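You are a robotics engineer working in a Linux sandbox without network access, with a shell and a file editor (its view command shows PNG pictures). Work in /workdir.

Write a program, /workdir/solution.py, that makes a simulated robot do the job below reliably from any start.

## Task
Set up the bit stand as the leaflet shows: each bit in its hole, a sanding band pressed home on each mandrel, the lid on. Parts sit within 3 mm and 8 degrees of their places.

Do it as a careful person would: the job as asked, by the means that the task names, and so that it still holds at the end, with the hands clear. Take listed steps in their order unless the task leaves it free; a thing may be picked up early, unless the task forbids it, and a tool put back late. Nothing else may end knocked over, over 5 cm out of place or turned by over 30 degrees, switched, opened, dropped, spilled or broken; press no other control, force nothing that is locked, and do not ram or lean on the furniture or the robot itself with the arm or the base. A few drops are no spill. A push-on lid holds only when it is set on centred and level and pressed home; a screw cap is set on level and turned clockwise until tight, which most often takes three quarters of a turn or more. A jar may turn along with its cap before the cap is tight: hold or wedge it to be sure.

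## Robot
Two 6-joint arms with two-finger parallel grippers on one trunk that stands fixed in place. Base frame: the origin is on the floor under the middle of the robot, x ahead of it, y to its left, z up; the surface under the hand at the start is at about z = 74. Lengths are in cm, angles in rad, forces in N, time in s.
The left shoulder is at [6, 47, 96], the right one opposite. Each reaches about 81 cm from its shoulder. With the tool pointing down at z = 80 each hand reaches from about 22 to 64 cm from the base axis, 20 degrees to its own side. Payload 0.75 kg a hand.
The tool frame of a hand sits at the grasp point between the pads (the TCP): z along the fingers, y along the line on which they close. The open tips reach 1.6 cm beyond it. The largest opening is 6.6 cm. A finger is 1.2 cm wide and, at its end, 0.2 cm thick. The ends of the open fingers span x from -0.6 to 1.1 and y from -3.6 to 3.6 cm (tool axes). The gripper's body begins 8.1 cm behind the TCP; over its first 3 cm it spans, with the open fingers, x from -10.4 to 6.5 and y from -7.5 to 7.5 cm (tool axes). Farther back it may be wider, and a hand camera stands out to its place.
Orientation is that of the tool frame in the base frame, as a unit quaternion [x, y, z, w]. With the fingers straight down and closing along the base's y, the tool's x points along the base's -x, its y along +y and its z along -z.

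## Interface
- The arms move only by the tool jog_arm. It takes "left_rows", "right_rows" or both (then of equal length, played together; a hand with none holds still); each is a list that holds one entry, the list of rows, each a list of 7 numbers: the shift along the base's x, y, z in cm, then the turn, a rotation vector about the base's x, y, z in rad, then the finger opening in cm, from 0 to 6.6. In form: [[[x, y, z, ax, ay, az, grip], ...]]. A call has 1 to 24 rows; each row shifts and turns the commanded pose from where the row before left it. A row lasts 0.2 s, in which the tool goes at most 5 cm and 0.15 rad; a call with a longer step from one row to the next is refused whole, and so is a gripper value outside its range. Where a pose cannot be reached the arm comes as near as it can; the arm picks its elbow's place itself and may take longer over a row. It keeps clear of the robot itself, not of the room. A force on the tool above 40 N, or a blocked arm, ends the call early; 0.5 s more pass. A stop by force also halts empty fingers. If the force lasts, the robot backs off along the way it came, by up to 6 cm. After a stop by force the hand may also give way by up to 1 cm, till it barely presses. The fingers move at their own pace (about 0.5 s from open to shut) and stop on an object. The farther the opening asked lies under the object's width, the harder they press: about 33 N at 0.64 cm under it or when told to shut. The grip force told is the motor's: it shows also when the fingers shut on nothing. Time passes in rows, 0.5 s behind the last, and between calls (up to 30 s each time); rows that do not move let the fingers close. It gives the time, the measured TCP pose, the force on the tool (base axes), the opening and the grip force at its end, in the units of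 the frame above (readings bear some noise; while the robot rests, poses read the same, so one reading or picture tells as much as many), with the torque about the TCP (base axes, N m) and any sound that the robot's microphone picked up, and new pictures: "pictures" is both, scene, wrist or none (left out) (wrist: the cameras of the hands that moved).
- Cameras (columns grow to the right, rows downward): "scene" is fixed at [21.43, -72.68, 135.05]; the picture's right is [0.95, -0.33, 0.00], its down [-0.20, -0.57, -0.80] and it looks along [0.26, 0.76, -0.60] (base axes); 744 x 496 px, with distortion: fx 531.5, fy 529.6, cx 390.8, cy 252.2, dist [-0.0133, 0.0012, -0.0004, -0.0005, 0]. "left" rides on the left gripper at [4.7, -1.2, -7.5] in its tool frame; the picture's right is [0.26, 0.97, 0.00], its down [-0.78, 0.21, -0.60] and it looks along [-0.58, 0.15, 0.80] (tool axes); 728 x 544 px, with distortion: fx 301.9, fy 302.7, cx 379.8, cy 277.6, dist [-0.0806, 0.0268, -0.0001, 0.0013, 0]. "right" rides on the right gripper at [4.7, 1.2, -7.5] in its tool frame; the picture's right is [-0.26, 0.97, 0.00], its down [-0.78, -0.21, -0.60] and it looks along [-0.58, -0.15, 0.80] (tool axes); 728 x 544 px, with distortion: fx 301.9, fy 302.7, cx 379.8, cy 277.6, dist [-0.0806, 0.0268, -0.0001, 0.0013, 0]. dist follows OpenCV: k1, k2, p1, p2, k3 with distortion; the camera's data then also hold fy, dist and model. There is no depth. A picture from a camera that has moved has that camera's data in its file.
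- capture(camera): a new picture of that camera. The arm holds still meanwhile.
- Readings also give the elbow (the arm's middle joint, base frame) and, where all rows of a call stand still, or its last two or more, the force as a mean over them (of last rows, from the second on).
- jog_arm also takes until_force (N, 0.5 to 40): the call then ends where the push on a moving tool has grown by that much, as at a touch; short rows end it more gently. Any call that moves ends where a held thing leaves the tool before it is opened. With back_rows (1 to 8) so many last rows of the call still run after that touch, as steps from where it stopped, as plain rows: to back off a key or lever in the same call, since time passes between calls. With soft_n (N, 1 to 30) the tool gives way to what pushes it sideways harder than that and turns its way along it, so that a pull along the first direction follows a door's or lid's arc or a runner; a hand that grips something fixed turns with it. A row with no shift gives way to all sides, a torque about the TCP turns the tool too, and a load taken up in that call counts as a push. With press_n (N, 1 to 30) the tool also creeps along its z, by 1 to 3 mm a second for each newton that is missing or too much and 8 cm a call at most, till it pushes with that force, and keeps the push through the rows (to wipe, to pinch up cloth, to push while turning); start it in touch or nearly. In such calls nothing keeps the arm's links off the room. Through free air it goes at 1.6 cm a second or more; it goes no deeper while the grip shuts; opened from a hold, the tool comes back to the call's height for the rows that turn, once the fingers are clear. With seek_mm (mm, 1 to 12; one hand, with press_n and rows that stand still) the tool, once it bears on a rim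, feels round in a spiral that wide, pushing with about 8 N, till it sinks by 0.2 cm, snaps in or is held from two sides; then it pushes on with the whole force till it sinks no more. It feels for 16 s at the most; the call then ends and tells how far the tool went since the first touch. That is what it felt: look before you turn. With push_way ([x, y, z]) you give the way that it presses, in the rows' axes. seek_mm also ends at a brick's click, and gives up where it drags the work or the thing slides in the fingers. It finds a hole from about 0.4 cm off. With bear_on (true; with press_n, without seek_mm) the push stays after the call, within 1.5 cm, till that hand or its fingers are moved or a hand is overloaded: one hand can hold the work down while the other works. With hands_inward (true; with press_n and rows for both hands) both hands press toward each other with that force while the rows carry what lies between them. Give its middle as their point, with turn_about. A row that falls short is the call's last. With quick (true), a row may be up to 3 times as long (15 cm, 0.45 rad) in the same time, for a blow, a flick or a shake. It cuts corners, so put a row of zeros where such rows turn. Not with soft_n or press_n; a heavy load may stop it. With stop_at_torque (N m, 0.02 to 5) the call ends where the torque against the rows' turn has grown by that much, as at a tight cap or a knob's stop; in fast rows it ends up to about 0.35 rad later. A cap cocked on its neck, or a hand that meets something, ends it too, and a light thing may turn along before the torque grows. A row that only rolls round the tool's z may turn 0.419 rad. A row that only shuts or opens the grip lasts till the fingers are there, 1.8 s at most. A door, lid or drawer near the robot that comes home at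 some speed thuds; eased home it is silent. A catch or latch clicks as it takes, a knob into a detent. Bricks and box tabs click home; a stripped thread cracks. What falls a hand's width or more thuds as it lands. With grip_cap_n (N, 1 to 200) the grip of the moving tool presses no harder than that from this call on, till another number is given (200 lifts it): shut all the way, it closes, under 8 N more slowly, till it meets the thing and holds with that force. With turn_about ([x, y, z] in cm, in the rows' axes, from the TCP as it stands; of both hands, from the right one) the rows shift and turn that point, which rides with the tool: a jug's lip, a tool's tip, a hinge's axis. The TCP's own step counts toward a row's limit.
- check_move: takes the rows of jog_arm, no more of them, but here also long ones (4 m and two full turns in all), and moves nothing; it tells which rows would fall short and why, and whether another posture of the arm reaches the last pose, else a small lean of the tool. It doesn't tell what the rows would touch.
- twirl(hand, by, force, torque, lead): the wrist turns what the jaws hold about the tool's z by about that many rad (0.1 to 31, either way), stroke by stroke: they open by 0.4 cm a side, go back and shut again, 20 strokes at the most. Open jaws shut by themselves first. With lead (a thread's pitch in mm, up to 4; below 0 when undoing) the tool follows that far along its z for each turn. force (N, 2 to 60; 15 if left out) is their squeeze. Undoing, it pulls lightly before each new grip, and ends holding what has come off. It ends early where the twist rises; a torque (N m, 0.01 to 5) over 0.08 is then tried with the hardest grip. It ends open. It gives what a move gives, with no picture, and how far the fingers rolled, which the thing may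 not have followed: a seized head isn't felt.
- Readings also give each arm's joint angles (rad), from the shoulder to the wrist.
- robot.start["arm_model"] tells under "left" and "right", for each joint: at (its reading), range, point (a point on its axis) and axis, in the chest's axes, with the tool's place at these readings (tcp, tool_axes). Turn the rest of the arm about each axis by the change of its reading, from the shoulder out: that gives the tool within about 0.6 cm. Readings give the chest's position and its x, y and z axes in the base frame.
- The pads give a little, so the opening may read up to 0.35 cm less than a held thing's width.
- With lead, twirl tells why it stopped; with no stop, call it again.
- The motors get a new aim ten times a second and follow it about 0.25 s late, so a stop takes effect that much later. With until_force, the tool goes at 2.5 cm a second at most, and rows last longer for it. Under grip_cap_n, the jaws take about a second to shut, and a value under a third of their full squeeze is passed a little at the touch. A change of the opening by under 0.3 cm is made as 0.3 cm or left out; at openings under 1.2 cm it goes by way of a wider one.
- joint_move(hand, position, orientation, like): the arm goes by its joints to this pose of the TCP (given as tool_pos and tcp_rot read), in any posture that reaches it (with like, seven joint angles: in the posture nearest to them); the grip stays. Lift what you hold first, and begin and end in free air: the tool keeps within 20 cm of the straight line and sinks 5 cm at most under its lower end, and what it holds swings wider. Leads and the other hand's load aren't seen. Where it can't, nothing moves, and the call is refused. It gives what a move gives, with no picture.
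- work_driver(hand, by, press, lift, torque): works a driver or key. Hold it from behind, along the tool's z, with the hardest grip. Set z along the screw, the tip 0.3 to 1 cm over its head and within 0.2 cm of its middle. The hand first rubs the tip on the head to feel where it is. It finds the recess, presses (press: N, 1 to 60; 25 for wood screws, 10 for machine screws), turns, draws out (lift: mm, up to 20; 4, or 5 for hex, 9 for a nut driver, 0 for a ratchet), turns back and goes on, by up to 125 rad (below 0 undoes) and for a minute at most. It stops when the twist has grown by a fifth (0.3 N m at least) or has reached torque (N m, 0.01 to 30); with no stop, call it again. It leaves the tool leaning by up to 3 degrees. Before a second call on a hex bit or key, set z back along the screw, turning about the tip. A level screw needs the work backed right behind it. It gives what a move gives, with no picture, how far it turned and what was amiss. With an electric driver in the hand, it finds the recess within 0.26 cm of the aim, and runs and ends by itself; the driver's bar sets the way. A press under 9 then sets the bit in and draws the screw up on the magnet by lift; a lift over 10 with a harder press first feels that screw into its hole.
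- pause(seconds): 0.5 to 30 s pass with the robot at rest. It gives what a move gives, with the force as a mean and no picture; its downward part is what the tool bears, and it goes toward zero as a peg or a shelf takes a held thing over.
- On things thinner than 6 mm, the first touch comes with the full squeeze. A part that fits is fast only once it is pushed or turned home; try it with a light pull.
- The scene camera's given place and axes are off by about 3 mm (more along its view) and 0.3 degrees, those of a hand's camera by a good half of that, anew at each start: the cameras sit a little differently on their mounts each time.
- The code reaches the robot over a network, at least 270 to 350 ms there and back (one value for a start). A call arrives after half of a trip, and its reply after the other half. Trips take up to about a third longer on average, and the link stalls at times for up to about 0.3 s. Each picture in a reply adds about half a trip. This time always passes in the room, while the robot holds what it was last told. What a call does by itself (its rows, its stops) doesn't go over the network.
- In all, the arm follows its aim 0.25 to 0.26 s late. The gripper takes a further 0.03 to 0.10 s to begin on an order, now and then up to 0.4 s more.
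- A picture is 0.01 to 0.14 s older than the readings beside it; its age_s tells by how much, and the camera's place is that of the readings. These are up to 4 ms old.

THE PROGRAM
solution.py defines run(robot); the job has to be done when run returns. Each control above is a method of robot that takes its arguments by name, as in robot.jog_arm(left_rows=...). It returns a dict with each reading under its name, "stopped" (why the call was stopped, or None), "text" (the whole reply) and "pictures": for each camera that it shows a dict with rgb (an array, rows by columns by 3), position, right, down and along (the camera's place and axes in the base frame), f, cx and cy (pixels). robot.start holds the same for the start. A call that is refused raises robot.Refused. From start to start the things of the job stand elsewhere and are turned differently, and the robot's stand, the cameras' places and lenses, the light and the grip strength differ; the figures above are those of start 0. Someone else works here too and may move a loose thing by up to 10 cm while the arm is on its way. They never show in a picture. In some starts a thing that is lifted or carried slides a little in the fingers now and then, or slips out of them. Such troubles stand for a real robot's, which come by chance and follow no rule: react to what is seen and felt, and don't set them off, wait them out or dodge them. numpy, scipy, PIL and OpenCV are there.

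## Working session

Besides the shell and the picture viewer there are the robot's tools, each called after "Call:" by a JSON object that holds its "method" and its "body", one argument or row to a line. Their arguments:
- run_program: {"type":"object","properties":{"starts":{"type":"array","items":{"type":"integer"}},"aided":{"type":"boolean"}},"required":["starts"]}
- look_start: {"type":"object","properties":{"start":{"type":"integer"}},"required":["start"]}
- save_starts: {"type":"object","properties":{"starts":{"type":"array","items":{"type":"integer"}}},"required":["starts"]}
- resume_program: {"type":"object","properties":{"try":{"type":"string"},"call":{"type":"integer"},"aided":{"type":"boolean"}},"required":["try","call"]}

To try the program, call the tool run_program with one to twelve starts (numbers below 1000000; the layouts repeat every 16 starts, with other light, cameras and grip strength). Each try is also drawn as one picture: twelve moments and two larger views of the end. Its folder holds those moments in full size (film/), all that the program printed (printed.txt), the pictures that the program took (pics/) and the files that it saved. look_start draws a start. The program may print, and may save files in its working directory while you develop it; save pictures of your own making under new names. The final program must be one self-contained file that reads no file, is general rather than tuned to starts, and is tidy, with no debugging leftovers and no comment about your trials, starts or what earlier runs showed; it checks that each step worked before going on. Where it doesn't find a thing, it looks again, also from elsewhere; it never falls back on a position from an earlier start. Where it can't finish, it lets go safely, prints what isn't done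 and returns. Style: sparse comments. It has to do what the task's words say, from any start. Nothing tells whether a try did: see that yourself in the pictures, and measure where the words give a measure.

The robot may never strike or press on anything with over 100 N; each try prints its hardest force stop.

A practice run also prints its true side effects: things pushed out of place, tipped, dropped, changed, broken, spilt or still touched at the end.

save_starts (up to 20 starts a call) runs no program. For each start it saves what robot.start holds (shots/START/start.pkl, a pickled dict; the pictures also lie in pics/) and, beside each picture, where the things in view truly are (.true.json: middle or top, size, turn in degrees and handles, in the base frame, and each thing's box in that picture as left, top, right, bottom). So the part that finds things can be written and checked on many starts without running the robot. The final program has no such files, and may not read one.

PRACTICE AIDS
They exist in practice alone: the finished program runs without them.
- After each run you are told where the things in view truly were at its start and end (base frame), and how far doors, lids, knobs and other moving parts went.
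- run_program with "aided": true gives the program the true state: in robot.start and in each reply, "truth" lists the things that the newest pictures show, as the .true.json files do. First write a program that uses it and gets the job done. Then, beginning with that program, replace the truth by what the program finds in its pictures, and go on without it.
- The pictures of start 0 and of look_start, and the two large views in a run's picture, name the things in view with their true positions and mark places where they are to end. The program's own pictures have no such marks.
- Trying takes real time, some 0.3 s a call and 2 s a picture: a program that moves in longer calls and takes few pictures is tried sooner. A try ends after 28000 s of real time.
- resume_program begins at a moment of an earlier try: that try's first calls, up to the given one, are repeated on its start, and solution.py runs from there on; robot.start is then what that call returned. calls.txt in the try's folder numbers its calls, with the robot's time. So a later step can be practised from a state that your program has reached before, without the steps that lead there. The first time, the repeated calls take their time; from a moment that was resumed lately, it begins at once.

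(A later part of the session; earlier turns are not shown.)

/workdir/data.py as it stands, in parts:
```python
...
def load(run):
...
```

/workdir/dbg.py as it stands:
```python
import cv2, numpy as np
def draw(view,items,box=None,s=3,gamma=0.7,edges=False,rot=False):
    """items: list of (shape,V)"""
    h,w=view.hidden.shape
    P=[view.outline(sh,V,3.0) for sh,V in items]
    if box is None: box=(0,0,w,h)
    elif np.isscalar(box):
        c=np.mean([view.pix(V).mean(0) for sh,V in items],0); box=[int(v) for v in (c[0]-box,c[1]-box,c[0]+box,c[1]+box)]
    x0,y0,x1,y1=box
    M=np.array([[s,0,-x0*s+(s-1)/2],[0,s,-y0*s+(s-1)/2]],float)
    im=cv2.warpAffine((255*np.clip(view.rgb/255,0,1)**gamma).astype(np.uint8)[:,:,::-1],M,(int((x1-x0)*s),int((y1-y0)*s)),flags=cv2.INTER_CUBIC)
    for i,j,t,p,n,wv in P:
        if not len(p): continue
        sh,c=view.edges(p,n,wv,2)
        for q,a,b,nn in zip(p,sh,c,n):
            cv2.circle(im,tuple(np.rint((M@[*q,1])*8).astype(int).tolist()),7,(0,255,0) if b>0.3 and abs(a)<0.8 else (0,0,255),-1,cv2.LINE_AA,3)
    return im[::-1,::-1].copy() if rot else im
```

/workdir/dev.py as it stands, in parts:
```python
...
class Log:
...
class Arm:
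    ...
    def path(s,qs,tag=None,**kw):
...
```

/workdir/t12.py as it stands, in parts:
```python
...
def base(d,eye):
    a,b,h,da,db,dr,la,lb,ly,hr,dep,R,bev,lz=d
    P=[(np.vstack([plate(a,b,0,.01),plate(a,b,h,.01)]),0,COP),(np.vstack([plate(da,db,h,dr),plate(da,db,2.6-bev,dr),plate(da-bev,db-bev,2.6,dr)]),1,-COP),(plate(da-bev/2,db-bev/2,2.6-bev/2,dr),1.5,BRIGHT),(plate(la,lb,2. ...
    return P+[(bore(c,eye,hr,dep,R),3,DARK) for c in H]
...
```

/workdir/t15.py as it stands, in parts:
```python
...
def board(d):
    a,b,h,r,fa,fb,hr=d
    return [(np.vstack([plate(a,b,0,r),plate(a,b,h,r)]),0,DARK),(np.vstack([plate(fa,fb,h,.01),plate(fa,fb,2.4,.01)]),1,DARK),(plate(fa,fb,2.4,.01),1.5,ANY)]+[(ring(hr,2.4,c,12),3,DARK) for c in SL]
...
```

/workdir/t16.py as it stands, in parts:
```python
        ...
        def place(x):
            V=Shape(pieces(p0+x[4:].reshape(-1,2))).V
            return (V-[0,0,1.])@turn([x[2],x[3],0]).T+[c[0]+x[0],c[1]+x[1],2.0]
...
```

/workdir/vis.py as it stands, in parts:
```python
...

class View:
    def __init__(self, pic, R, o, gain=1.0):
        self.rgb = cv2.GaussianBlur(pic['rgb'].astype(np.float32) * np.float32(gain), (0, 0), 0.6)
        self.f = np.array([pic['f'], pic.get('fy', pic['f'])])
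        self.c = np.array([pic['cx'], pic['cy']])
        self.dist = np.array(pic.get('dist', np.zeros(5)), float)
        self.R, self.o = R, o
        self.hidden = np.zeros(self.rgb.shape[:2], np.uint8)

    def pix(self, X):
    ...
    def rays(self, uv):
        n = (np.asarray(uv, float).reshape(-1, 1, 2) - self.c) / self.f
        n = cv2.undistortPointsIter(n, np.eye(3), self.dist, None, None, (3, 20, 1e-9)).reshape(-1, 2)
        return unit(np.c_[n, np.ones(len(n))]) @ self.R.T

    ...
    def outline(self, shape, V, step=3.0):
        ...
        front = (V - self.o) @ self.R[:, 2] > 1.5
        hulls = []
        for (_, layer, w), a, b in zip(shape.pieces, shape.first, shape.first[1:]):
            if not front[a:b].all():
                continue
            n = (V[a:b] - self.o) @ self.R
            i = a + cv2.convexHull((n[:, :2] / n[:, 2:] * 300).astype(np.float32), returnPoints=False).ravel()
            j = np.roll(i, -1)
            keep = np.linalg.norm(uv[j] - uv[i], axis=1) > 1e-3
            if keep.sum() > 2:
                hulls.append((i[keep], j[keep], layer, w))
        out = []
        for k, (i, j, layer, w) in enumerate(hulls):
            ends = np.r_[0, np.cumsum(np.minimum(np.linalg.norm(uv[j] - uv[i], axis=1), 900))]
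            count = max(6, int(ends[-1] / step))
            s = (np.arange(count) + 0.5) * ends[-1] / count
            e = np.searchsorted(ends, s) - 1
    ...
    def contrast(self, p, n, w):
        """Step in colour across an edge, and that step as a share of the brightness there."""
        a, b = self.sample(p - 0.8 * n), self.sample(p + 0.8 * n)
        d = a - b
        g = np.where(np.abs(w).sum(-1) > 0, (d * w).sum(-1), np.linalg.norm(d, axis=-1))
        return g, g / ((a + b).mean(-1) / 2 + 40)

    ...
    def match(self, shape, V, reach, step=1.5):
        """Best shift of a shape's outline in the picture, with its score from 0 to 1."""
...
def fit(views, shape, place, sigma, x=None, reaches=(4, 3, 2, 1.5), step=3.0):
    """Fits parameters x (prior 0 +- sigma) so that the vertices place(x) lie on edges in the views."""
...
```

View /workdir/v/a.png

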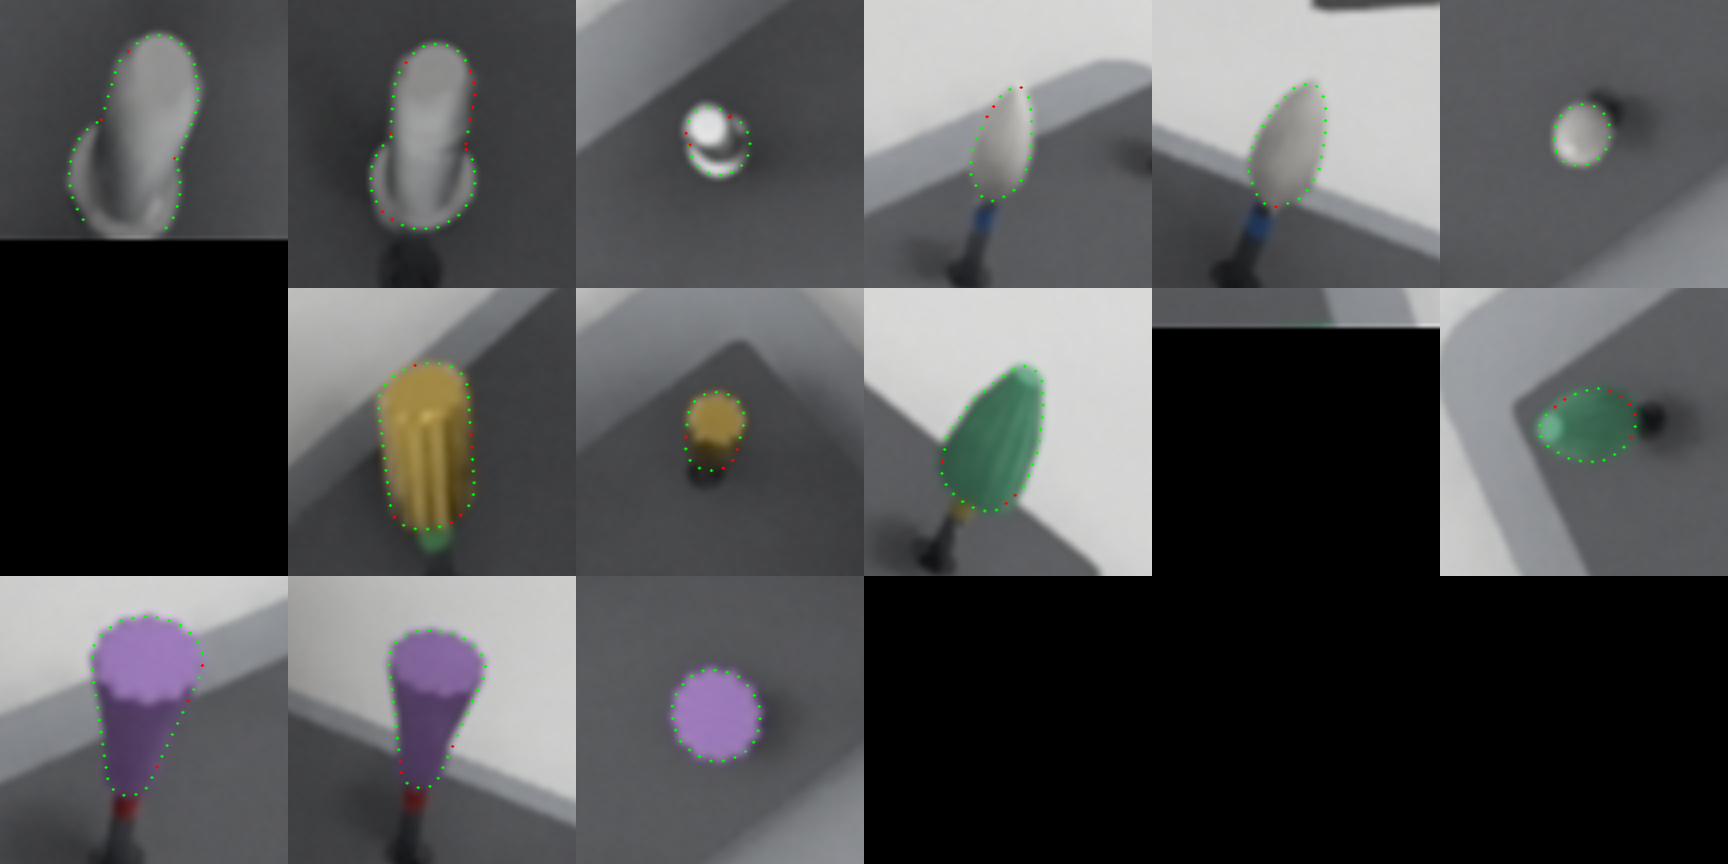

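```bash
cd /workdir && mkdir -p src && cat > src/a_geometry.py <<'E'
"""Sets up the bit stand: mandrels, sanding bands, the other bits, then the lid."""
import itertools

import cv2
import numpy as np
from scipy.spatial.transform import Rotation

TABLE = 74.0
UP = np.array([0.0, 0.0, 1.0])


# ---------------------------------------------------------------- geometry

def norm(v):
    return np.linalg.norm(v, axis=-1)


def unit(v):
    return v / np.maximum(norm(v), 1e-12)[..., None]


def turn(v):
    return cv2.Rodrigues(np.asarray(v, float))[0]


def rotvec(R):
    return Rotation.from_matrix(R).as_rotvec()


def rz(a):
    c, s = np.cos(a), np.sin(a)
    return np.array([[c, -s, 0], [s, c, 0], [0, 0, 1.0]])


def ry(a):
    c, s = np.cos(a), np.sin(a)
    return np.array([[c, 0, s], [0, 1.0, 0], [-s, 0, c]])


def wrap(a, period=2 * np.pi):
    return (a + period / 2) % period - period / 2


def bearing(v):
    return np.arctan2(v[1], v[0])


def swing(a, b):
    """The smallest rotation that takes direction a to direction b."""
    axis = np.cross(unit(a), unit(b))
    if norm(axis) < 1e-9:
        return np.eye(3) if a @ b > 0 else np.diag([1.0, -1, -1])
    return turn(unit(axis) * np.arctan2(norm(axis), unit(a) @ unit(b)))


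def stance(azimuth, tilt, over=False):
    """Tool pointing down, leant toward an azimuth, with its camera under the fingers or over them."""
    R = rz(azimuth) @ ry(np.pi - tilt)
    return R @ rz(np.pi) if over else R


def ring(r, z, at=(0, 0), n=16):
    a = np.arange(n) * 2 * np.pi / n
    return np.c_[at[0] + r * np.cos(a), at[1] + r * np.sin(a), np.full(n, z)]


def slab(a, b, heights, corner=0.01, at=(0, 0)):
    t = np.linspace(0, np.pi / 2, 5)
    rim = np.vstack([np.c_[sx * (a - corner + corner * np.cos(t)), sy * (b - corner + corner * np.sin(t))]
                     for sx in (1, -1) for sy in (1, -1)]) + at
    return np.vstack([np.c_[rim, np.full(len(rim), z)] for z in heights])


def lathe(*profile):
    return np.vstack([ring(r, z) for z, r in profile])


E
cat > src/b_shapes.py <<'E'
# ---------------------------------------------------------------- shapes of things

class Shape:
    """Convex pieces as (vertices, layer, colour of inside minus outside). Higher layers hide lower ones."""

    def __init__(self, pieces):
        self.pieces = pieces
        self.V = np.vstack([p[0] for p in pieces])
        self.first = np.cumsum([0] + [len(p[0]) for p in pieces])


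ANY = np.zeros(3)
BRIGHT = unit(np.ones(3))
DARK = -BRIGHT
COPPER = unit(np.array([1, -0.4, -0.6]))
LABEL = unit(np.array([0.1, -1, -0.5]))

DECK = 2.6
FOAM = 2.4
BAND_LENGTH, BAND_RADIUS = 1.3, 0.4
FLANGE = 2.74
BACK_ROW = [(x, 1.7) for x in (-5.1, -1.7, 1.7, 5.1)]
FRONT_ROW = [(x, -1.7) for x in (-5.1, -1.7, 1.7, 5.1)]
SLOTS = [(x, y) for y in (2, -2) for x in (-5.4, -1.8, 1.8, 5.4)]

# The leaflet's plan, left to right as seen from the label.
BAND_ORDER = ['brown', 'yellow', 'pink', 'blue']
BIT_ORDER = ['flame', 'carbide', 'polisher', 'brush']

HEADS = {
    'mandrel': [lathe((2.66, 0.41), (FLANGE, 0.41)), lathe((FLANGE, 0.305), (3.78, 0.305), (4.0, 0.228))],
    'flame': [lathe((2.72, 0.13), (2.99, 0.29), (3.3, 0.325), (3.72, 0.25), (4.06, 0.15), (4.2, 0.03))],
    'carbide': [lathe((2.8, 0.35), (4.02, 0.35), (4.1, 0.28))],
    'polisher': [lathe((2.7, 0.35), (2.96, 0.47), (3.53, 0.41), (4.04, 0.25), (4.3, 0.13))],
    'brush': [lathe((2.7, 0.22), (4.22, 0.49))],
}


def bit_shape(kind, sunk=0.0):
    shank = lathe((sunk, 0.1175), (2.75, 0.1175))
    return Shape([(V, 0, ANY) for V in [shank] + HEADS[kind]])


def band_shape(bore_end=None):
    pieces = [(lathe((0, BAND_RADIUS), (BAND_LENGTH, BAND_RADIUS)), 0, ANY)]
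    if bore_end is not None:
        pieces.append((ring(0.32, bore_end), 1, ANY))
    return Shape(pieces)


def bore(at, eye):
    """The dark of a countersunk hole as it shows from the eye, drawn on the deck."""
    P = ring(0.136, DECK - 0.135, at, 12)
    P += (eye - P) * 0.135 / max(eye[2] - P[0, 2], 0.5)
    d = P[:, :2] - at
    P[:, :2] = at + d * np.minimum(1, 0.275 / norm(d))[:, None]
    return P


def base_shape(eye, taken=()):
    pieces = [(slab(8, 4.6, (0, 1.81)), 0, COPPER),
              (np.vstack([slab(7.15, 3.75, (1.81, DECK - 0.03), 0.4), slab(7.12, 3.72, [DECK], 0.4)]), 1, -COPPER),
              (slab(7.135, 3.735, [DECK - 0.015], 0.4), 2, BRIGHT),
              (slab(1.495, 0.29, [DECK + 0.02], at=(0, -3.1)), 3, LABEL)]
    return Shape(pieces + [(bore(h, eye), 3, DARK) for h in BACK_ROW + FRONT_ROW if h not in taken])


def board_shape(eye, taken=()):
    return Shape([(slab(9, 5.5, (0, 0.79), 1.0), 0, DARK), (slab(7.2, 3.395, (0.79, FOAM)), 1, DARK),
                  (slab(7.2, 3.395, [FOAM]), 2, ANY)] + [(ring(0.255, FOAM, s, 12), 3, DARK) for s in SLOTS])


def finger_pieces(opening):
    wedge = np.array([[0.85, 0, 1.58], [-0.14, 0, 1.53], [0.85, 0.18, 1.58], [-0.14, 0.18, 1.53],
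                      [-2.73, 0.72, -5.57], [-2.73, 2.9, -5.57], [2.05, 0.7, -4.57], [2.05, 2.91, -4.57]])
    boss = np.vstack([ring(1.28, y, (1.45, -5.04))[:, [0, 2, 1]] for y in (0.81, 2.65)])
    block = np.array(list(itertools.product((-2.3, 2.7), (0.8, 2.6), (-5.6, -7.0))))
    return [((V + [0, opening / 2, 0]) * [1, side, 1], 0, DARK) for side in (-1, 1) for V in (wedge, boss, block)]


E
python - <<'E'
s=open('/workdir/vis.py').read()
s=s[s.index('class View'):]
s=s.replace("np.linalg.norm(uv[j] - uv[i], axis=1)","norm(uv[j] - uv[i])").replace("np.linalg.norm(d, axis=-1)","norm(d)")
open('/workdir/src/c_view.py','w').write("# ---------------------------------------------------------------- pictures\n\n"+s+"\n\n")
E
cat > src/d_arm.py <<'E'
# ---------------------------------------------------------------- arms

class Trouble(Exception):
    pass


UPPER_ARM, FOREARM, HAND = np.array([5.955, 0, 30.0]), 30.0, 19.972
LOW = np.array([-3.0, -1.7, 0.1, -2.9, 0.12, -2.97])
HIGH = np.array([3.0, 1.19, 3.0, 2.9, 2.12, 2.97])
SAG = np.array([0, 0.0, 0.0, 0, 0.017, 0])
TIP = np.array([0.35, 0, 1.55])
WIDE = 6.6


class Arm:
    def __init__(self, robot, side):
        self.robot, self.side = robot, side
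        self.sign = -1 if side == 'left' else 1
        self.shoulder = np.array([6, -47 * self.sign, 0]) + np.round(robot.start['chest position'], 1)
        self.offsets = np.zeros(6)
        self.bias = np.zeros(3)
        self.reply = robot.start
        self.aim_p, self.aim_R = self.read('tool_pos'), stance(0, 0)
        self.grip = WIDE
        self.held = None
        self.gain = np.ones(3)
        picture = robot.start['pictures'][side]
        R = Rotation.from_quat(self.read('tcp_rot')).as_matrix()
        self.cam_R = R.T @ np.array([picture[k] for k in ('right', 'down', 'along')]).T
        self.cam_R = Rotation.from_matrix(self.cam_R).as_matrix()
        self.cam_p = (picture['position'] - self.read('tool_pos')) @ R

    def read(self, name):
        return np.array(self.reply[f'{self.side}_{name}'], float)

    def joints(self):
        return np.delete(self.read('joint angles'), 2)

    def forward(self, q):
        """Tool position and axes, and a point and an axis for each joint."""
        R1 = rz(self.sign * q[0])
        elbow = self.shoulder + R1 @ ry(q[1]) @ UPPER_ARM
        R3 = R1 @ ry(q[1] + q[2])
        wrist = elbow + FOREARM * R3[:, 2]
        R4 = R3 @ rz(self.sign * q[3])
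        R = R4 @ ry(q[4]) @ rz(self.sign * q[5])
        points = np.array([self.shoulder, self.shoulder, elbow, wrist, wrist, wrist])
        axes = np.array([self.sign * UP, R1[:, 1], R1[:, 1], self.sign * R3[:, 2], R4[:, 1], self.sign * R[:, 2]])
        return wrist + HAND * R[:, 2], R, points, axes

    def inverse(self, p, R):
        d = p - HAND * R[:, 2] - self.shoulder
        upper, crook = norm(UPPER_ARM), np.arctan2(UPPER_ARM[0], UPPER_ARM[2])
        bend = np.arccos(np.clip((d @ d - upper ** 2 - FOREARM ** 2) / (2 * upper * FOREARM), -1, 1))
        lean = np.arctan2(norm(d[:2]), d[2]) - np.arctan2(FOREARM * np.sin(bend), upper + FOREARM * np.cos(bend)) - crook
        M = (rz(bearing(d)) @ ry(lean + bend + crook)).T @ R
        return np.array([self.sign * bearing(d), lean, bend + crook, self.sign * np.arctan2(M[1, 2], M[0, 2]),
                         np.arccos(np.clip(M[2, 2], -1, 1)), self.sign * np.arctan2(M[2, 1], -M[2, 0])])

    def ease(self, p, R):
        """How comfortably a pose is reached: 1 is easy, below 0 is out of reach."""
        q = self.inverse(p, R) - self.offsets
        return min(1.0, (q[2] - 0.52) / 0.3, (q[4] - LOW[4]) / 0.25, (np.minimum(q - LOW, HIGH - q) / 0.06).min())

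    def jacobian(self, at):
        _, _, points, axes = self.forward(self.joints() + self.offsets)
        return np.vstack([np.cross(axes, at - points).T, axes.T])

    def pose(self):
        q = self.joints()
        p, R = self.forward(q + self.offsets)[:2]
        return p + self.read('tool_pos') - self.forward(q)[0] + self.bias, R

    def point(self, local):
        p, R = self.pose()
        return p + R @ local

    def send(self, rows, **options):
        rows = [[float(v) for v in row] for row in rows]
        for k in range(0, len(rows), 24):
            part = rows[k:k + 24]
            wanted = options if k + 24 >= len(rows) else {o: v for o, v in options.items() if o != 'pictures'}
            self.reply = self.robot.jog_arm(**{f'{self.side}_rows': [part]}, **wanted)
            if self.reply['stopped'] or 'press_n' in options:
                self.aim_p = self.read('tool_pos')
                self.aim_R = Rotation.from_quat(self.read('tcp_rot')).as_matrix()
                if self.reply['stopped']:
                    return self.reply['stopped']
                continue
            for row in part:
                self.aim_p, self.aim_R = self.aim_p + row[:3], turn(row[3:6]) @ self.aim_R
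        return None

    def rows_through(self, poses):
        rows, (p0, R0) = [], (self.aim_p, self.aim_R)
        for p, R in poses:
            step = np.r_[p - p0, rotvec(R @ R0.T)]
            n = int(max(norm(step[:3]) / 4.5, norm(step[3:]) / 0.14)) + 1
            rows += [[*step / n, self.grip]] * n
            p0, R0 = p, R
        return rows

    def go(self, p, R, **options):
        """Moves by the joints to a true pose, without sinking under the line to it."""
        q0 = self.inverse(self.aim_p, self.aim_R)
        q1 = self.inverse(p, R) - self.offsets - SAG
        end, end_R = self.forward(q1)[:2]
        n = int(max(norm(end - self.aim_p) / 2.8, np.abs(q1 - q0).max() / 0.1)) + 2
        poses = []
        for t in (1 - np.cos(np.pi * np.arange(1, n + 1) / n)) / 4 + np.arange(1, n + 1) / n / 2:
            via, via_R = self.forward(q0 + t * (q1 - q0))[:2]
            via[2] = max(via[2], self.aim_p[2] + t * (end[2] - self.aim_p[2]))
            poses.append((via, via_R))
        self.bias = np.zeros(3)
        return self.send(self.rows_through(poses), **options)

    def shift(self, *moves, step=0.5, still=0, **options):
        rows = []
        for move in moves:
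            n = int(norm(move) / step - 1e-6) + 1
            rows += [[*np.asarray(move) / n, 0, 0, 0, self.grip]] * n
        return self.send(rows + [[0, 0, 0, 0, 0, 0, self.grip]] * still, **options)

    def set_grip(self, opening, **options):
        self.grip = opening
        self.shift(still=3, **options)
        return float(self.read('grip_width'))

    def view(self, picture=None):
        if picture is None:
            self.reply = self.robot.capture(camera=self.side)
            picture = self.reply['pictures'][self.side]
        p, R = self.pose()
        view = View(picture, R @ self.cam_R, p + R @ self.cam_p, self.gain)
        fingers = Shape(finger_pieces(float(self.read('grip_width'))))
        view.hidden = view.cover(fingers, fingers.V @ R.T + p)
        return view

    def calibrate_camera(self, picture):
        """Finds the camera's seat on its mount from the outline of the fingers."""
        view = View(picture, self.cam_R, self.cam_p)
        height, width = view.hidden.shape
        view.hidden[int(0.8 * height):] = view.hidden[:, :width // 5] = view.hidden[:, -width // 6:] = 1
        wedges = Shape(finger_pieces(float(self.read('grip_width')))[::3])
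        seen = fit([view], wedges, lambda x: (wedges.V - view.o - x[:3]) @ turn(x[3:]) + view.o,
                   [0.2] * 3 + [0.003] * 3, reaches=(20, 14, 9, 5, 3, 2, 2))
        if seen[1] > 0.8:
            self.cam_p, self.cam_R = self.cam_p + seen[0][:3], turn(seen[0][3:]) @ self.cam_R
        return seen[1] > 0.8


E
cat > src/e_world.py <<'E'
# ---------------------------------------------------------------- things and the arms' calibration

class Part:
    """A round part, given by the middle of its lower end and its axis."""

    def __init__(self, kind, foot, axis=UP, colour=None):
        self.kind, self.colour = kind, colour
        self.foot, self.axis = np.array(foot, float), np.array(axis, float)

    def at(self, s):
        return self.foot + s * self.axis

    def vertices(self, shape):
        return shape.V @ swing(UP, self.axis).T + self.foot

    def refine(self, views, shape, sigma, pivot, frame=np.eye(3), reaches=(4, 3, 2, 1.5)):
        """Fits shifts along and turns about the frame's axes, and gives the share of the outline that was found."""
        V, c = self.vertices(shape), self.at(pivot)
        x, score, _, _ = fit(views, shape, lambda x: (V - c) @ turn(frame @ x[3:]).T + c + frame @ x[:3],
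                             np.maximum(sigma, 1e-5), reaches=reaches, step=1.5)
        self.axis = turn(frame @ x[3:]) @ self.axis
        self.foot = c + frame @ x[:3] - pivot * self.axis
        return score


class Landmark:
    """A flat thing on the table whose outline tells the cameras where they are."""

    def __init__(self, shape, index):
        self.shape, self.index = shape, index
        self.place = np.zeros(3)
        self.parts = {}

    def frame(self):
        return np.r_[self.place[:2], TABLE], rz(self.place[2])

    def at(self, xy, z):
        t, R = self.frame()
        return t + R @ [*xy, z]


class Calibration:
    """Kalman filter over both arms' joint offsets and the places of the landmarks."""

    def __init__(self, arms, landmarks):
        self.arms, self.landmarks = arms, landmarks
        self.P = np.diag(np.square([0.025, 0.02, 0.02, 0.06, 0.03, 0.04] * 2 + [3, 3, 0.2] * len(landmarks)))

    def forget(self, mark, sigma=(3, 3, 0.2)):
        k = slice(12 + 3 * mark.index, 15 + 3 * mark.index)
        self.P[k, k] += np.diag(np.square(sigma))

    def sensitivity(self, arm, mark):
        H = np.zeros((6, len(self.P)))
        a, k = 6 * self.arms.index(arm), 12 + 3 * mark.index
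        H[:, a:a + 6] = -arm.jacobian(mark.frame()[0])
        H[0, k] = H[1, k + 1] = H[5, k + 2] = 1
        return H

    def update(self, arm, mark, seen, cover):
        H = self.sensitivity(arm, mark)
        J = arm.jacobian(mark.frame()[0])
        noise = 4 * cover + J @ J.T * 0.0008 ** 2 + np.diag([0.02] * 3 + [0.0015] * 3) ** 2
        a = 6 * self.arms.index(arm)
        self.P[a:a + 6, a:a + 6] += np.eye(6) * 0.0002 ** 2
        if seen @ np.linalg.solve(H @ self.P @ H.T + noise, seen) > 25:
            self.forget(mark, (0.5, 0.5, 0.05))
        K = self.P @ H.T @ np.linalg.inv(H @ self.P @ H.T + noise)
        change = K @ seen
        self.P = self.P - K @ H @ self.P
        for k, one in enumerate(self.arms):
            one.offsets = one.offsets + change[6 * k:6 * k + 6]
        for one in self.landmarks:
            one.place = one.place + change[12 + 3 * one.index:15 + 3 * one.index]


def locate(view, mark, t, R, search, sigma):
    """Fits a landmark in one view, from a guess t, R that may be off by some pixels."""
    def model():
        shape = mark.shape((view.o - t) @ R, mark.parts)
        return shape, shape.V @ R.T
    if search:
        shape, V = model()
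        middle = view.pix(t + 2 * UP)
        S = swing(*view.rays([middle, middle + view.match(shape, V + t, search, 2)[0]]))
        t, R = S @ (t - view.o) + view.o, S @ R
    for reaches in ((10, 8, 6, 4), (3, 2, 2)):
        shape, V = model()
        x, score, cover, count = fit([view], shape, lambda x: V @ turn(x[3:]).T + t + x[:3], sigma, reaches=reaches)
        t, R = t + x[:3], turn(x[3:]) @ R
    return t, R, score, cover, count


E
cat > build.py <<'E'
import glob,sys
files=sorted(glob.glob('/workdir/src/[a-z]_*.py'))
open('/workdir/core.py','w').write(''.join(open(f).read() for f in files).rstrip()+'\n')
E
python build.py && cat > exp1.py <<'E'
from core import *
import dbg
np.set_printoptions(precision=2,suppress=True,linewidth=200)
class X:
    def __init__(s,robot):
        s.robot=robot; s.L,s.R=Arm(robot,'left'),Arm(robot,'right'); s.T={}; s.n=0
        for a in (s.L,s.R): a.calibrate_camera(robot.start['pictures'][a.side])
        s.base,s.board=Landmark(base_shape,0),Landmark(board_shape,1); s.cal=Calibration([s.L,s.R],[s.base,s.board])
        s.upd(robot.start)
        for m,n in ((s.base,'bit stand base'),(s.board,'bit board')): m.place=np.r_[s.T[n]['centre'][:2],np.radians(s.T[n]['yaw'])]
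    def upd(s,r):
        for t in r.get('truth') or []: s.T[t['name']]=t
        s.truth=r.get('truth') or []
    def save(s,im,name): s.n+=1; cv2.imwrite(f'd{s.n:03d}_{name}.png',im)
    def look(s,a,mark,search=0):
        v=a.view(); s.upd(a.reply); t0,R0=mark.frame()
        t,R,sc,C,n=locate(v,mark,t0,R0,search,[1,1,1,.05,.05,.05] if search else [.3,.3,.3,.02,.02,.02])
        seen=np.r_[t-t0,rotvec(R@R0.T)]
        print(' look',a.side,mark.index,'score %.2f n %d'%(sc,n),seen[:3]*10,np.degrees(seen[3:]))
        if sc<0.3: return v
        s.cal.update(a,mark,seen,C); t1,R1=mark.frame()
        v.R,v.o=R1@R.T@v.R,R1@R.T@(v.o-t)+t1
        a.bias=np.zeros(3); Rt=v.R@a.cam_R.T; a.bias=v.o+Rt@(TIP-a.cam_p)-a.point(TIP)
        return v
    def az(s,a,c): return bearing(c-a.shoulder)
    def calib(s):
        s.R.go(np.array([28,-30,100.]),stance(0,0))
        for a in (s.L,s.R):
            for daz,tilt,over,back,z in [(0,10,0,10,96),(-30,30,0,8,88),(30,30,0,8,88),(-25*a.sign,35,1,4,88)]:
                c=s.base.frame()[0]; az=s.az(a,c)+np.radians(daz); p=c-back*rz(az)[:,0]; p[2]=z
                a.go(p,stance(az,np.radians(tilt),over)); s.look(a,s.base,40)
            if a is s.L:
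                c=s.board.frame()[0]; az=s.az(a,c); a.go(np.r_[(c-6*rz(az)[:,0])[:2],90],stance(az,.2)); s.look(a,s.board,20)
            a.go(np.array([28,-30*a.sign,100.]),stance(0,0))
            print(a.side,a.offsets*1000,s.base.place,s.board.place)
    def land(s,a,local,goal,tol=.05,lift=1.5,tries=5):
        for k in range(tries):
            e=goal-a.point(local)
            print('   land',e*10)
            if k and norm(e[:2])<tol and abs(e[2])<.12: break
            a.shift(np.r_[e[:2]*(1 if k<2 else .8),lift+max(e[2],0)],-UP*(lift-min(e[2],0)))
    def observe(s,c):
        a=s.R; az=s.az(a,c); R=stance(az,.55); d=R@unit(np.array([-.36,-.12,1]))
        for dist in (18,20,22,24,26,28):
            p=c-d*dist-R@a.cam_p
            if a.ease(p,R)>.3: break
        a.go(p,R)
def run(robot):
    x=X(robot); x.calib(); L=x.L
    GR={'mandrel':3.0,'flame':3.05,'carbide':3.1,'polisher':2.85,'brush':3.6}
    for kind,slot,hole,cap in [('mandrel',(1.8,-2),BACK_ROW[0],200),('mandrel',(-1.8,-2),BACK_ROW[1],12),('polisher',(5.4,-2),FRONT_ROW[2],200),('brush',(-1.8,2),FRONT_ROW[3],200),('flame',(1.8,2),FRONT_ROW[0],200),('carbide',(-5.4,-2),FRONT_ROW[1],200)]:
        print('=====',kind)
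        part=Part(kind,x.board.at(slot,1.0)); R=stance(x.az(L,part.foot),.6); G=np.array([.45,0,1.55])
        L.grip=2.0; L.go(part.at(9)-R@G,R); L.go(part.at(5.5)-R@G,R); v=x.look(L,x.board,8)
        part=Part(kind,x.board.at(slot,1.0)); sc=part.refine([v],bit_shape(kind,1.4),[.01,.01,.01,.03,.03,0],1.0); print('bit',round(sc,2),part.axis)
        x.land(L,G,part.at(4.6),.06); v=x.look(L,x.board)
        L.shift(UP*(part.at(GR[kind])-L.point(G))[2]); print('at grasp',(part.at(GR[kind])-L.point(G))*10)
        w=L.set_grip(0,grip_cap_n=cap); w=L.set_grip(0); print('width',w,L.read('grasp_force'),L.read('contact_force'))
        p,R=L.pose(); f,ax=(part.foot-p)@R,part.axis@R; print('in hand',f,ax); f[1]=ax[1]=0
        v=x.look(L,x.board)
        print(L.shift(UP*5)); print([ (t['centre'],t['tilt']) for t in (L.reply.get('truth') or []) if t['centre'][2]>78 and t['size'][0]<2])
        c=x.base.at(hole,DECK); x.observe(c+UP)
        R=stance(x.az(L,c),.6); R=swing(R@ax,UP)@R
        L.go(c+UP*6-R@f,R); L.go(c+UP*1.5-R@f,R)
        def inspect(name):
            vs=[x.look(a,x.base) for a in (L,x.R)]
            p,R=L.pose(); part=Part(kind,p+R@f,R@ax); sh=bit_shape(kind)
            sc=part.refine(vs,sh,[.15,.05,.15,.05,.1,.05],3.2,R,reaches=(8,6,4,3,2,1.5))
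            f2,ax2=(part.foot-p)@R,part.axis@R; print(name,'score %.2f'%sc,'in hand',f2,ax2,'axis',part.axis,'tip off',(part.foot-x.base.at(hole,DECK))*10,L.read('grip_width'),L.read('contact_force'))
            x.save(np.hstack([dbg.draw(v,[(sh,part.vertices(sh))],70,3,rot=True) for v in vs]),kind+name)
            return f2,ax2
        f,ax=inspect('hover'); c=x.base.at(hole,DECK)
        x.land(L,f,c+UP*.3,.05); f,ax=inspect('low')
        print(L.shift(-UP*1.2,step=.3)); inspect('in')
        L.set_grip(1.6); L.shift(UP*4); x.base.parts[hole]=part; v=x.look(x.R,x.base); x.save(dbg.draw(v,[(bit_shape(kind),Part(kind,c-UP*1.4).vertices(bit_shape(kind)))],70,3,rot=True),'done')
        print([(t['name'],t['centre'],t['tilt']) for t in x.truth if norm(np.array(t['centre'][:2])-c[:2])<2.5 and t['size'][0]<2],c)
        L.shift(UP*4,step=2)
E
cat > solution.py <<'E'
import sys; sys.path.append('/workdir')
from dev import Log
import exp1
def run(robot):
    robot=Log(robot); out=sys.stdout; sys.stdout=open('out.txt','w')
    try: exp1.run(robot)
    finally: robot.save(); sys.stdout.close(); sys.stdout=out
E
```

```text
(no output)
```

Call:
{"method": "run_program", "body": {
  "starts": [14],
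  "aided": true
}}

```text
start 14: the program crashed; ended at 6 s after 3 calls; force stops 0; side effects: none; picture: runs/014_start14/film.png
truly, at the start (base frame, cm): bit stand base middle [48.9, 0.5, 75.3], turned 7.0 degrees; ceramic flame bit middle [51.1, 24.6, 77.1], turned -90.0 degrees; carbide barrel bit middle [47.1, 31.9, 77.0], turned -90.0 degrees; silicone polisher bit middle [47.0, 21.1, 77.2], turned -90.0 degrees; nylon brush bit middle [51.0, 28.3, 77.1], turned -90.0 degrees; band mandrel middle [47.1, 28.3, 77.0], turned -90.0 degrees; band mandrel middle [47.1, 24.7, 77.0], turned -90.0 degrees; band mandrel middle [51.1, 31.8, 77.0], turned -90.0 degrees; band mandrel middle [51.1, 21.0, 77.0], turned -90.0 degrees; bit stand lid middle [53.7, -26.8, 77.7], turned -89.0 degrees; brown sanding band middle [48.0, -10.4, 74.4], turned -33.0 degrees; pink sanding band middle [39.7, -14.9, 74.4], turned 84.0 degrees; blue sanding band middle [42.1, -11.9, 74.4], turned -117.0 degrees; bit board middle [49.1, 26.4, 75.2], turned -90.0 degrees; band board middle [50.7, -26.9, 74.6], turned -89.0 degrees
truly, at the end (base frame, cm): bit stand base middle [48.9, 0.5, 75.3], turned 7.0 degrees; ceramic flame bit middle [51.1, 24.6, 77.1], turned -90.0 degrees; carbide barrel bit middle [47.1, 31.9, 77.0], turned -90.0 degrees; silicone polisher bit middle [47.0, 21.1, 77.2], turned -90.0 degrees; nylon brush bit middle [51.0, 28.3, 77.1], turned -90.0 degrees; band mandrel middle [47.1, 28.3, 77.0], turned -90.0 degrees; band mandrel middle [47.1, 24.7, 77.0], turned -90.0 degrees; band mandrel middle [51.1, 31.8, 77.0], turned -90.0 degrees; band mandrel middle [51.1, 21.0, 77.0], turned -90.0 degrees; bit stand lid middle [53.7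, -26.8, 77.7], turned -89.0 degrees; brown sanding band middle [48.0, -10.4, 74.4], turned -33.0 degrees; yellow sanding band middle [49.9, -38.6, 74.4], turned -15.0 degrees; pink sanding band middle [39.7, -14.9, 74.4], turned 84.0 degrees; blue sanding band middle [42.1, -11.9, 74.4], turned -117.0 degrees; bit board middle [49.1, 26.4, 75.2], turned -90.0 degrees; band board middle [50.7, -26.9, 74.6], turned -89.0 degrees
Traceback (most recent call last):
  File "solution.py", line 6, in run
    try: exp1.run(robot)
         ~~~~~~~~^^^^^^^
  File "/workdir/exp1.py", line 49, in run
    x=X(robot); x.calib(); L=x.L
                ~~~~~~~^^
  File "/workdir/exp1.py", line 31, in calib
    a.go(p,stance(az,np.radians(tilt),over)); s.look(a,s.base,40)
                                              ~~~~~~^^^^^^^^^^^^^
  File "/workdir/exp1.py", line 16, in look
    v=a.view(); s.upd(a.reply); t0,R0=mark.frame()
  File "/workdir/core.py", line 438, in view
    p, R = self.pose()
           ~~~~~~~~~^^
  File "/workdir/core.py", line 375, in pose
    q = self.joints()
  File "/workdir/core.py", line 342, in joints
    return np.delete(self.read('joint angles'), 2)
                     ~~~~~~~~~^^^^^^^^^^^^^^^^
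  File "/workdir/core.py", line 339, in read
    return np.array(self.reply[f'{self.side}_{name}'], float)
                    ~~~~~~~~~~^^^^^^^^^^^^^^^^^^^^^^^
KeyError: 'left_joint angles'
```

```bash
cd /workdir && d=$(ls -d runs/* | tail -1); cat $d/out.txt; ls $d
```

```text
calls.txt
film
film.png
log.pkl
out.txt
pics
printed.txt
solution.py
```

```bash
cd /workdir && python - <<'E'
import pickle
log=pickle.load(open('runs/014_start14/log.pkl','rb'))
print(log[-1][2].keys(), log[-1][2]['text'][:600]); print(log[-2][2].keys()); print(log[-2][2]['text'][:1500])
E
python - <<'E'
s=open('/workdir/src/d_arm.py').read()
s=s.replace("""            self.reply = self.robot.capture(camera=self.side)
""","""            self.shift(still=1, pictures='wrist')
""")
open('/workdir/src/d_arm.py','w').write(s)
E
python build.py
```

```text
dict_keys(['stopped', 'text', 'taken', 'truth', 'pictures']) taken
dict_keys(['stopped', 'text', 'time_s', 'left_tool_pos', 'left_tcp_rot', 'left_contact_force', 'left_ft_torque', 'left_grip_width', 'left_grasp_force', 'left_joint angles', 'left_elbow', 'right_tool_pos', 'right_tcp_rot', 'right_contact_force', 'right_ft_torque', 'right_grip_width', 'right_grasp_force', 'right_joint angles', 'right_elbow', "left joints allow a turn about the tool's z of", 'chest position', 'chest axes', 'truth', 'pictures'])
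time_s: 5.4
left_tool_pos: [42.44, 7.96, 95.97]
left_tcp_rot: [0.398, 0.913, -0.035, 0.078]
left_contact_force: [-4.9, 5.9, -1.1]
left_ft_torque: [0.13, 0.1, 0.03]
left_grip_width: 6.6
left_grasp_force: 0.1
left_joint angles: [0.819, 0.524, 0.0, 1.157, 0.003, 1.288, -0.005]
left_elbow: [19.79, 32.28, 118.99]
right_tool_pos: [28.15, -29.63, 100.55]
right_tcp_rot: [-0.002, 1.0, 0.001, -0.002]
right_contact_force: [3.2, 3.2, 0.8]
right_ft_torque: [-0.04, 0.12, -0.05]
right_grip_width: 6.6
right_grasp_force: 0.1
right_joint angles: [0.663, -0.234, 0.0, 2.009, 0.003, 1.37, 0.658]
right_elbow: [5.11, -47.7, 126.6]
left joints allow a turn about the tool's z of: [2.967, -2.967]
chest position: [0.01, -0.01, 96.01]
chest axes: [[1.0, 0.0, 0.0], [0.0, 1.0, 0.0], [0.0, 0.0, 1.0]]
```

Call:
{"method": "run_program", "body": {
  "starts": [14],
  "aided": true
}}

```text
start 14: the program ran to its end; ended at 458 s after 219 calls; force stops 0; side effects: none; picture: runs/015_start14/film.png
truly, at the start (base frame, cm): bit stand base middle [48.9, 0.5, 75.3], turned 7.0 degrees; ceramic flame bit middle [51.1, 24.6, 77.1], turned -90.0 degrees; carbide barrel bit middle [47.1, 31.9, 77.0], turned -90.0 degrees; silicone polisher bit middle [47.0, 21.1, 77.2], turned -90.0 degrees; nylon brush bit middle [51.0, 28.3, 77.1], turned -90.0 degrees; band mandrel middle [47.1, 28.3, 77.0], turned -90.0 degrees; band mandrel middle [47.1, 24.7, 77.0], turned -90.0 degrees; band mandrel middle [51.1, 31.8, 77.0], turned -90.0 degrees; band mandrel middle [51.1, 21.0, 77.0], turned -90.0 degrees; bit stand lid middle [53.7, -26.8, 77.7], turned -89.0 degrees; brown sanding band middle [48.0, -10.4, 74.4], turned -33.0 degrees; pink sanding band middle [39.7, -14.9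, 74.4], turned 84.0 degrees; blue sanding band middle [42.1, -11.9, 74.4], turned -117.0 degrees; bit board middle [49.1, 26.4, 75.2], turned -90.0 degrees; band board middle [50.7, -26.9, 74.6], turned -89.0 degrees
truly, at the end (base frame, cm): bit stand base middle [48.9, 0.5, 75.3], turned 7.0 degrees; ceramic flame bit middle [50.4, 24.5, 77.1], turned -89.0 degrees; carbide barrel bit middle [46.3, 1.9, 76.9], turned 172.0 degrees; silicone polisher bit middle [52.6, -1.4, 77.1], turned -150.0 degrees; nylon brush bit middle [54.4, -0.7, 76.9], turned -163.0 degrees; band mandrel middle [50.8, -3.3, 77.0], turned -155.0 degrees; band mandrel middle [42.5, 3.0, 77.1], turned 71.0 degrees; band mandrel middle [50.3, 31.6, 77.0], turned -89.0 degrees; band mandrel middle [50.4, 20.9, 77.0], turned -89.0 degrees; bit stand lid middle [53.7, -26.8, 77.7], turned -89.0 degrees; brown sanding band middle [48.0, -10.4, 74.4], turned -33.0 degrees; yellow sanding band middle [49.9, -38.6, 74.4], turned -15.0 degrees; pink sanding band middle [39.7, -14.9, 74.4], turned 84.0 degrees; blue sanding band middle [42.1, -11.9, 74.4], turned -117.0 degrees; band board middle [50.7, -26.9, 74.6], turned -89.0 degrees; bit board middle [48.4, 26.3, 75.2], turned -89.0 degrees
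```

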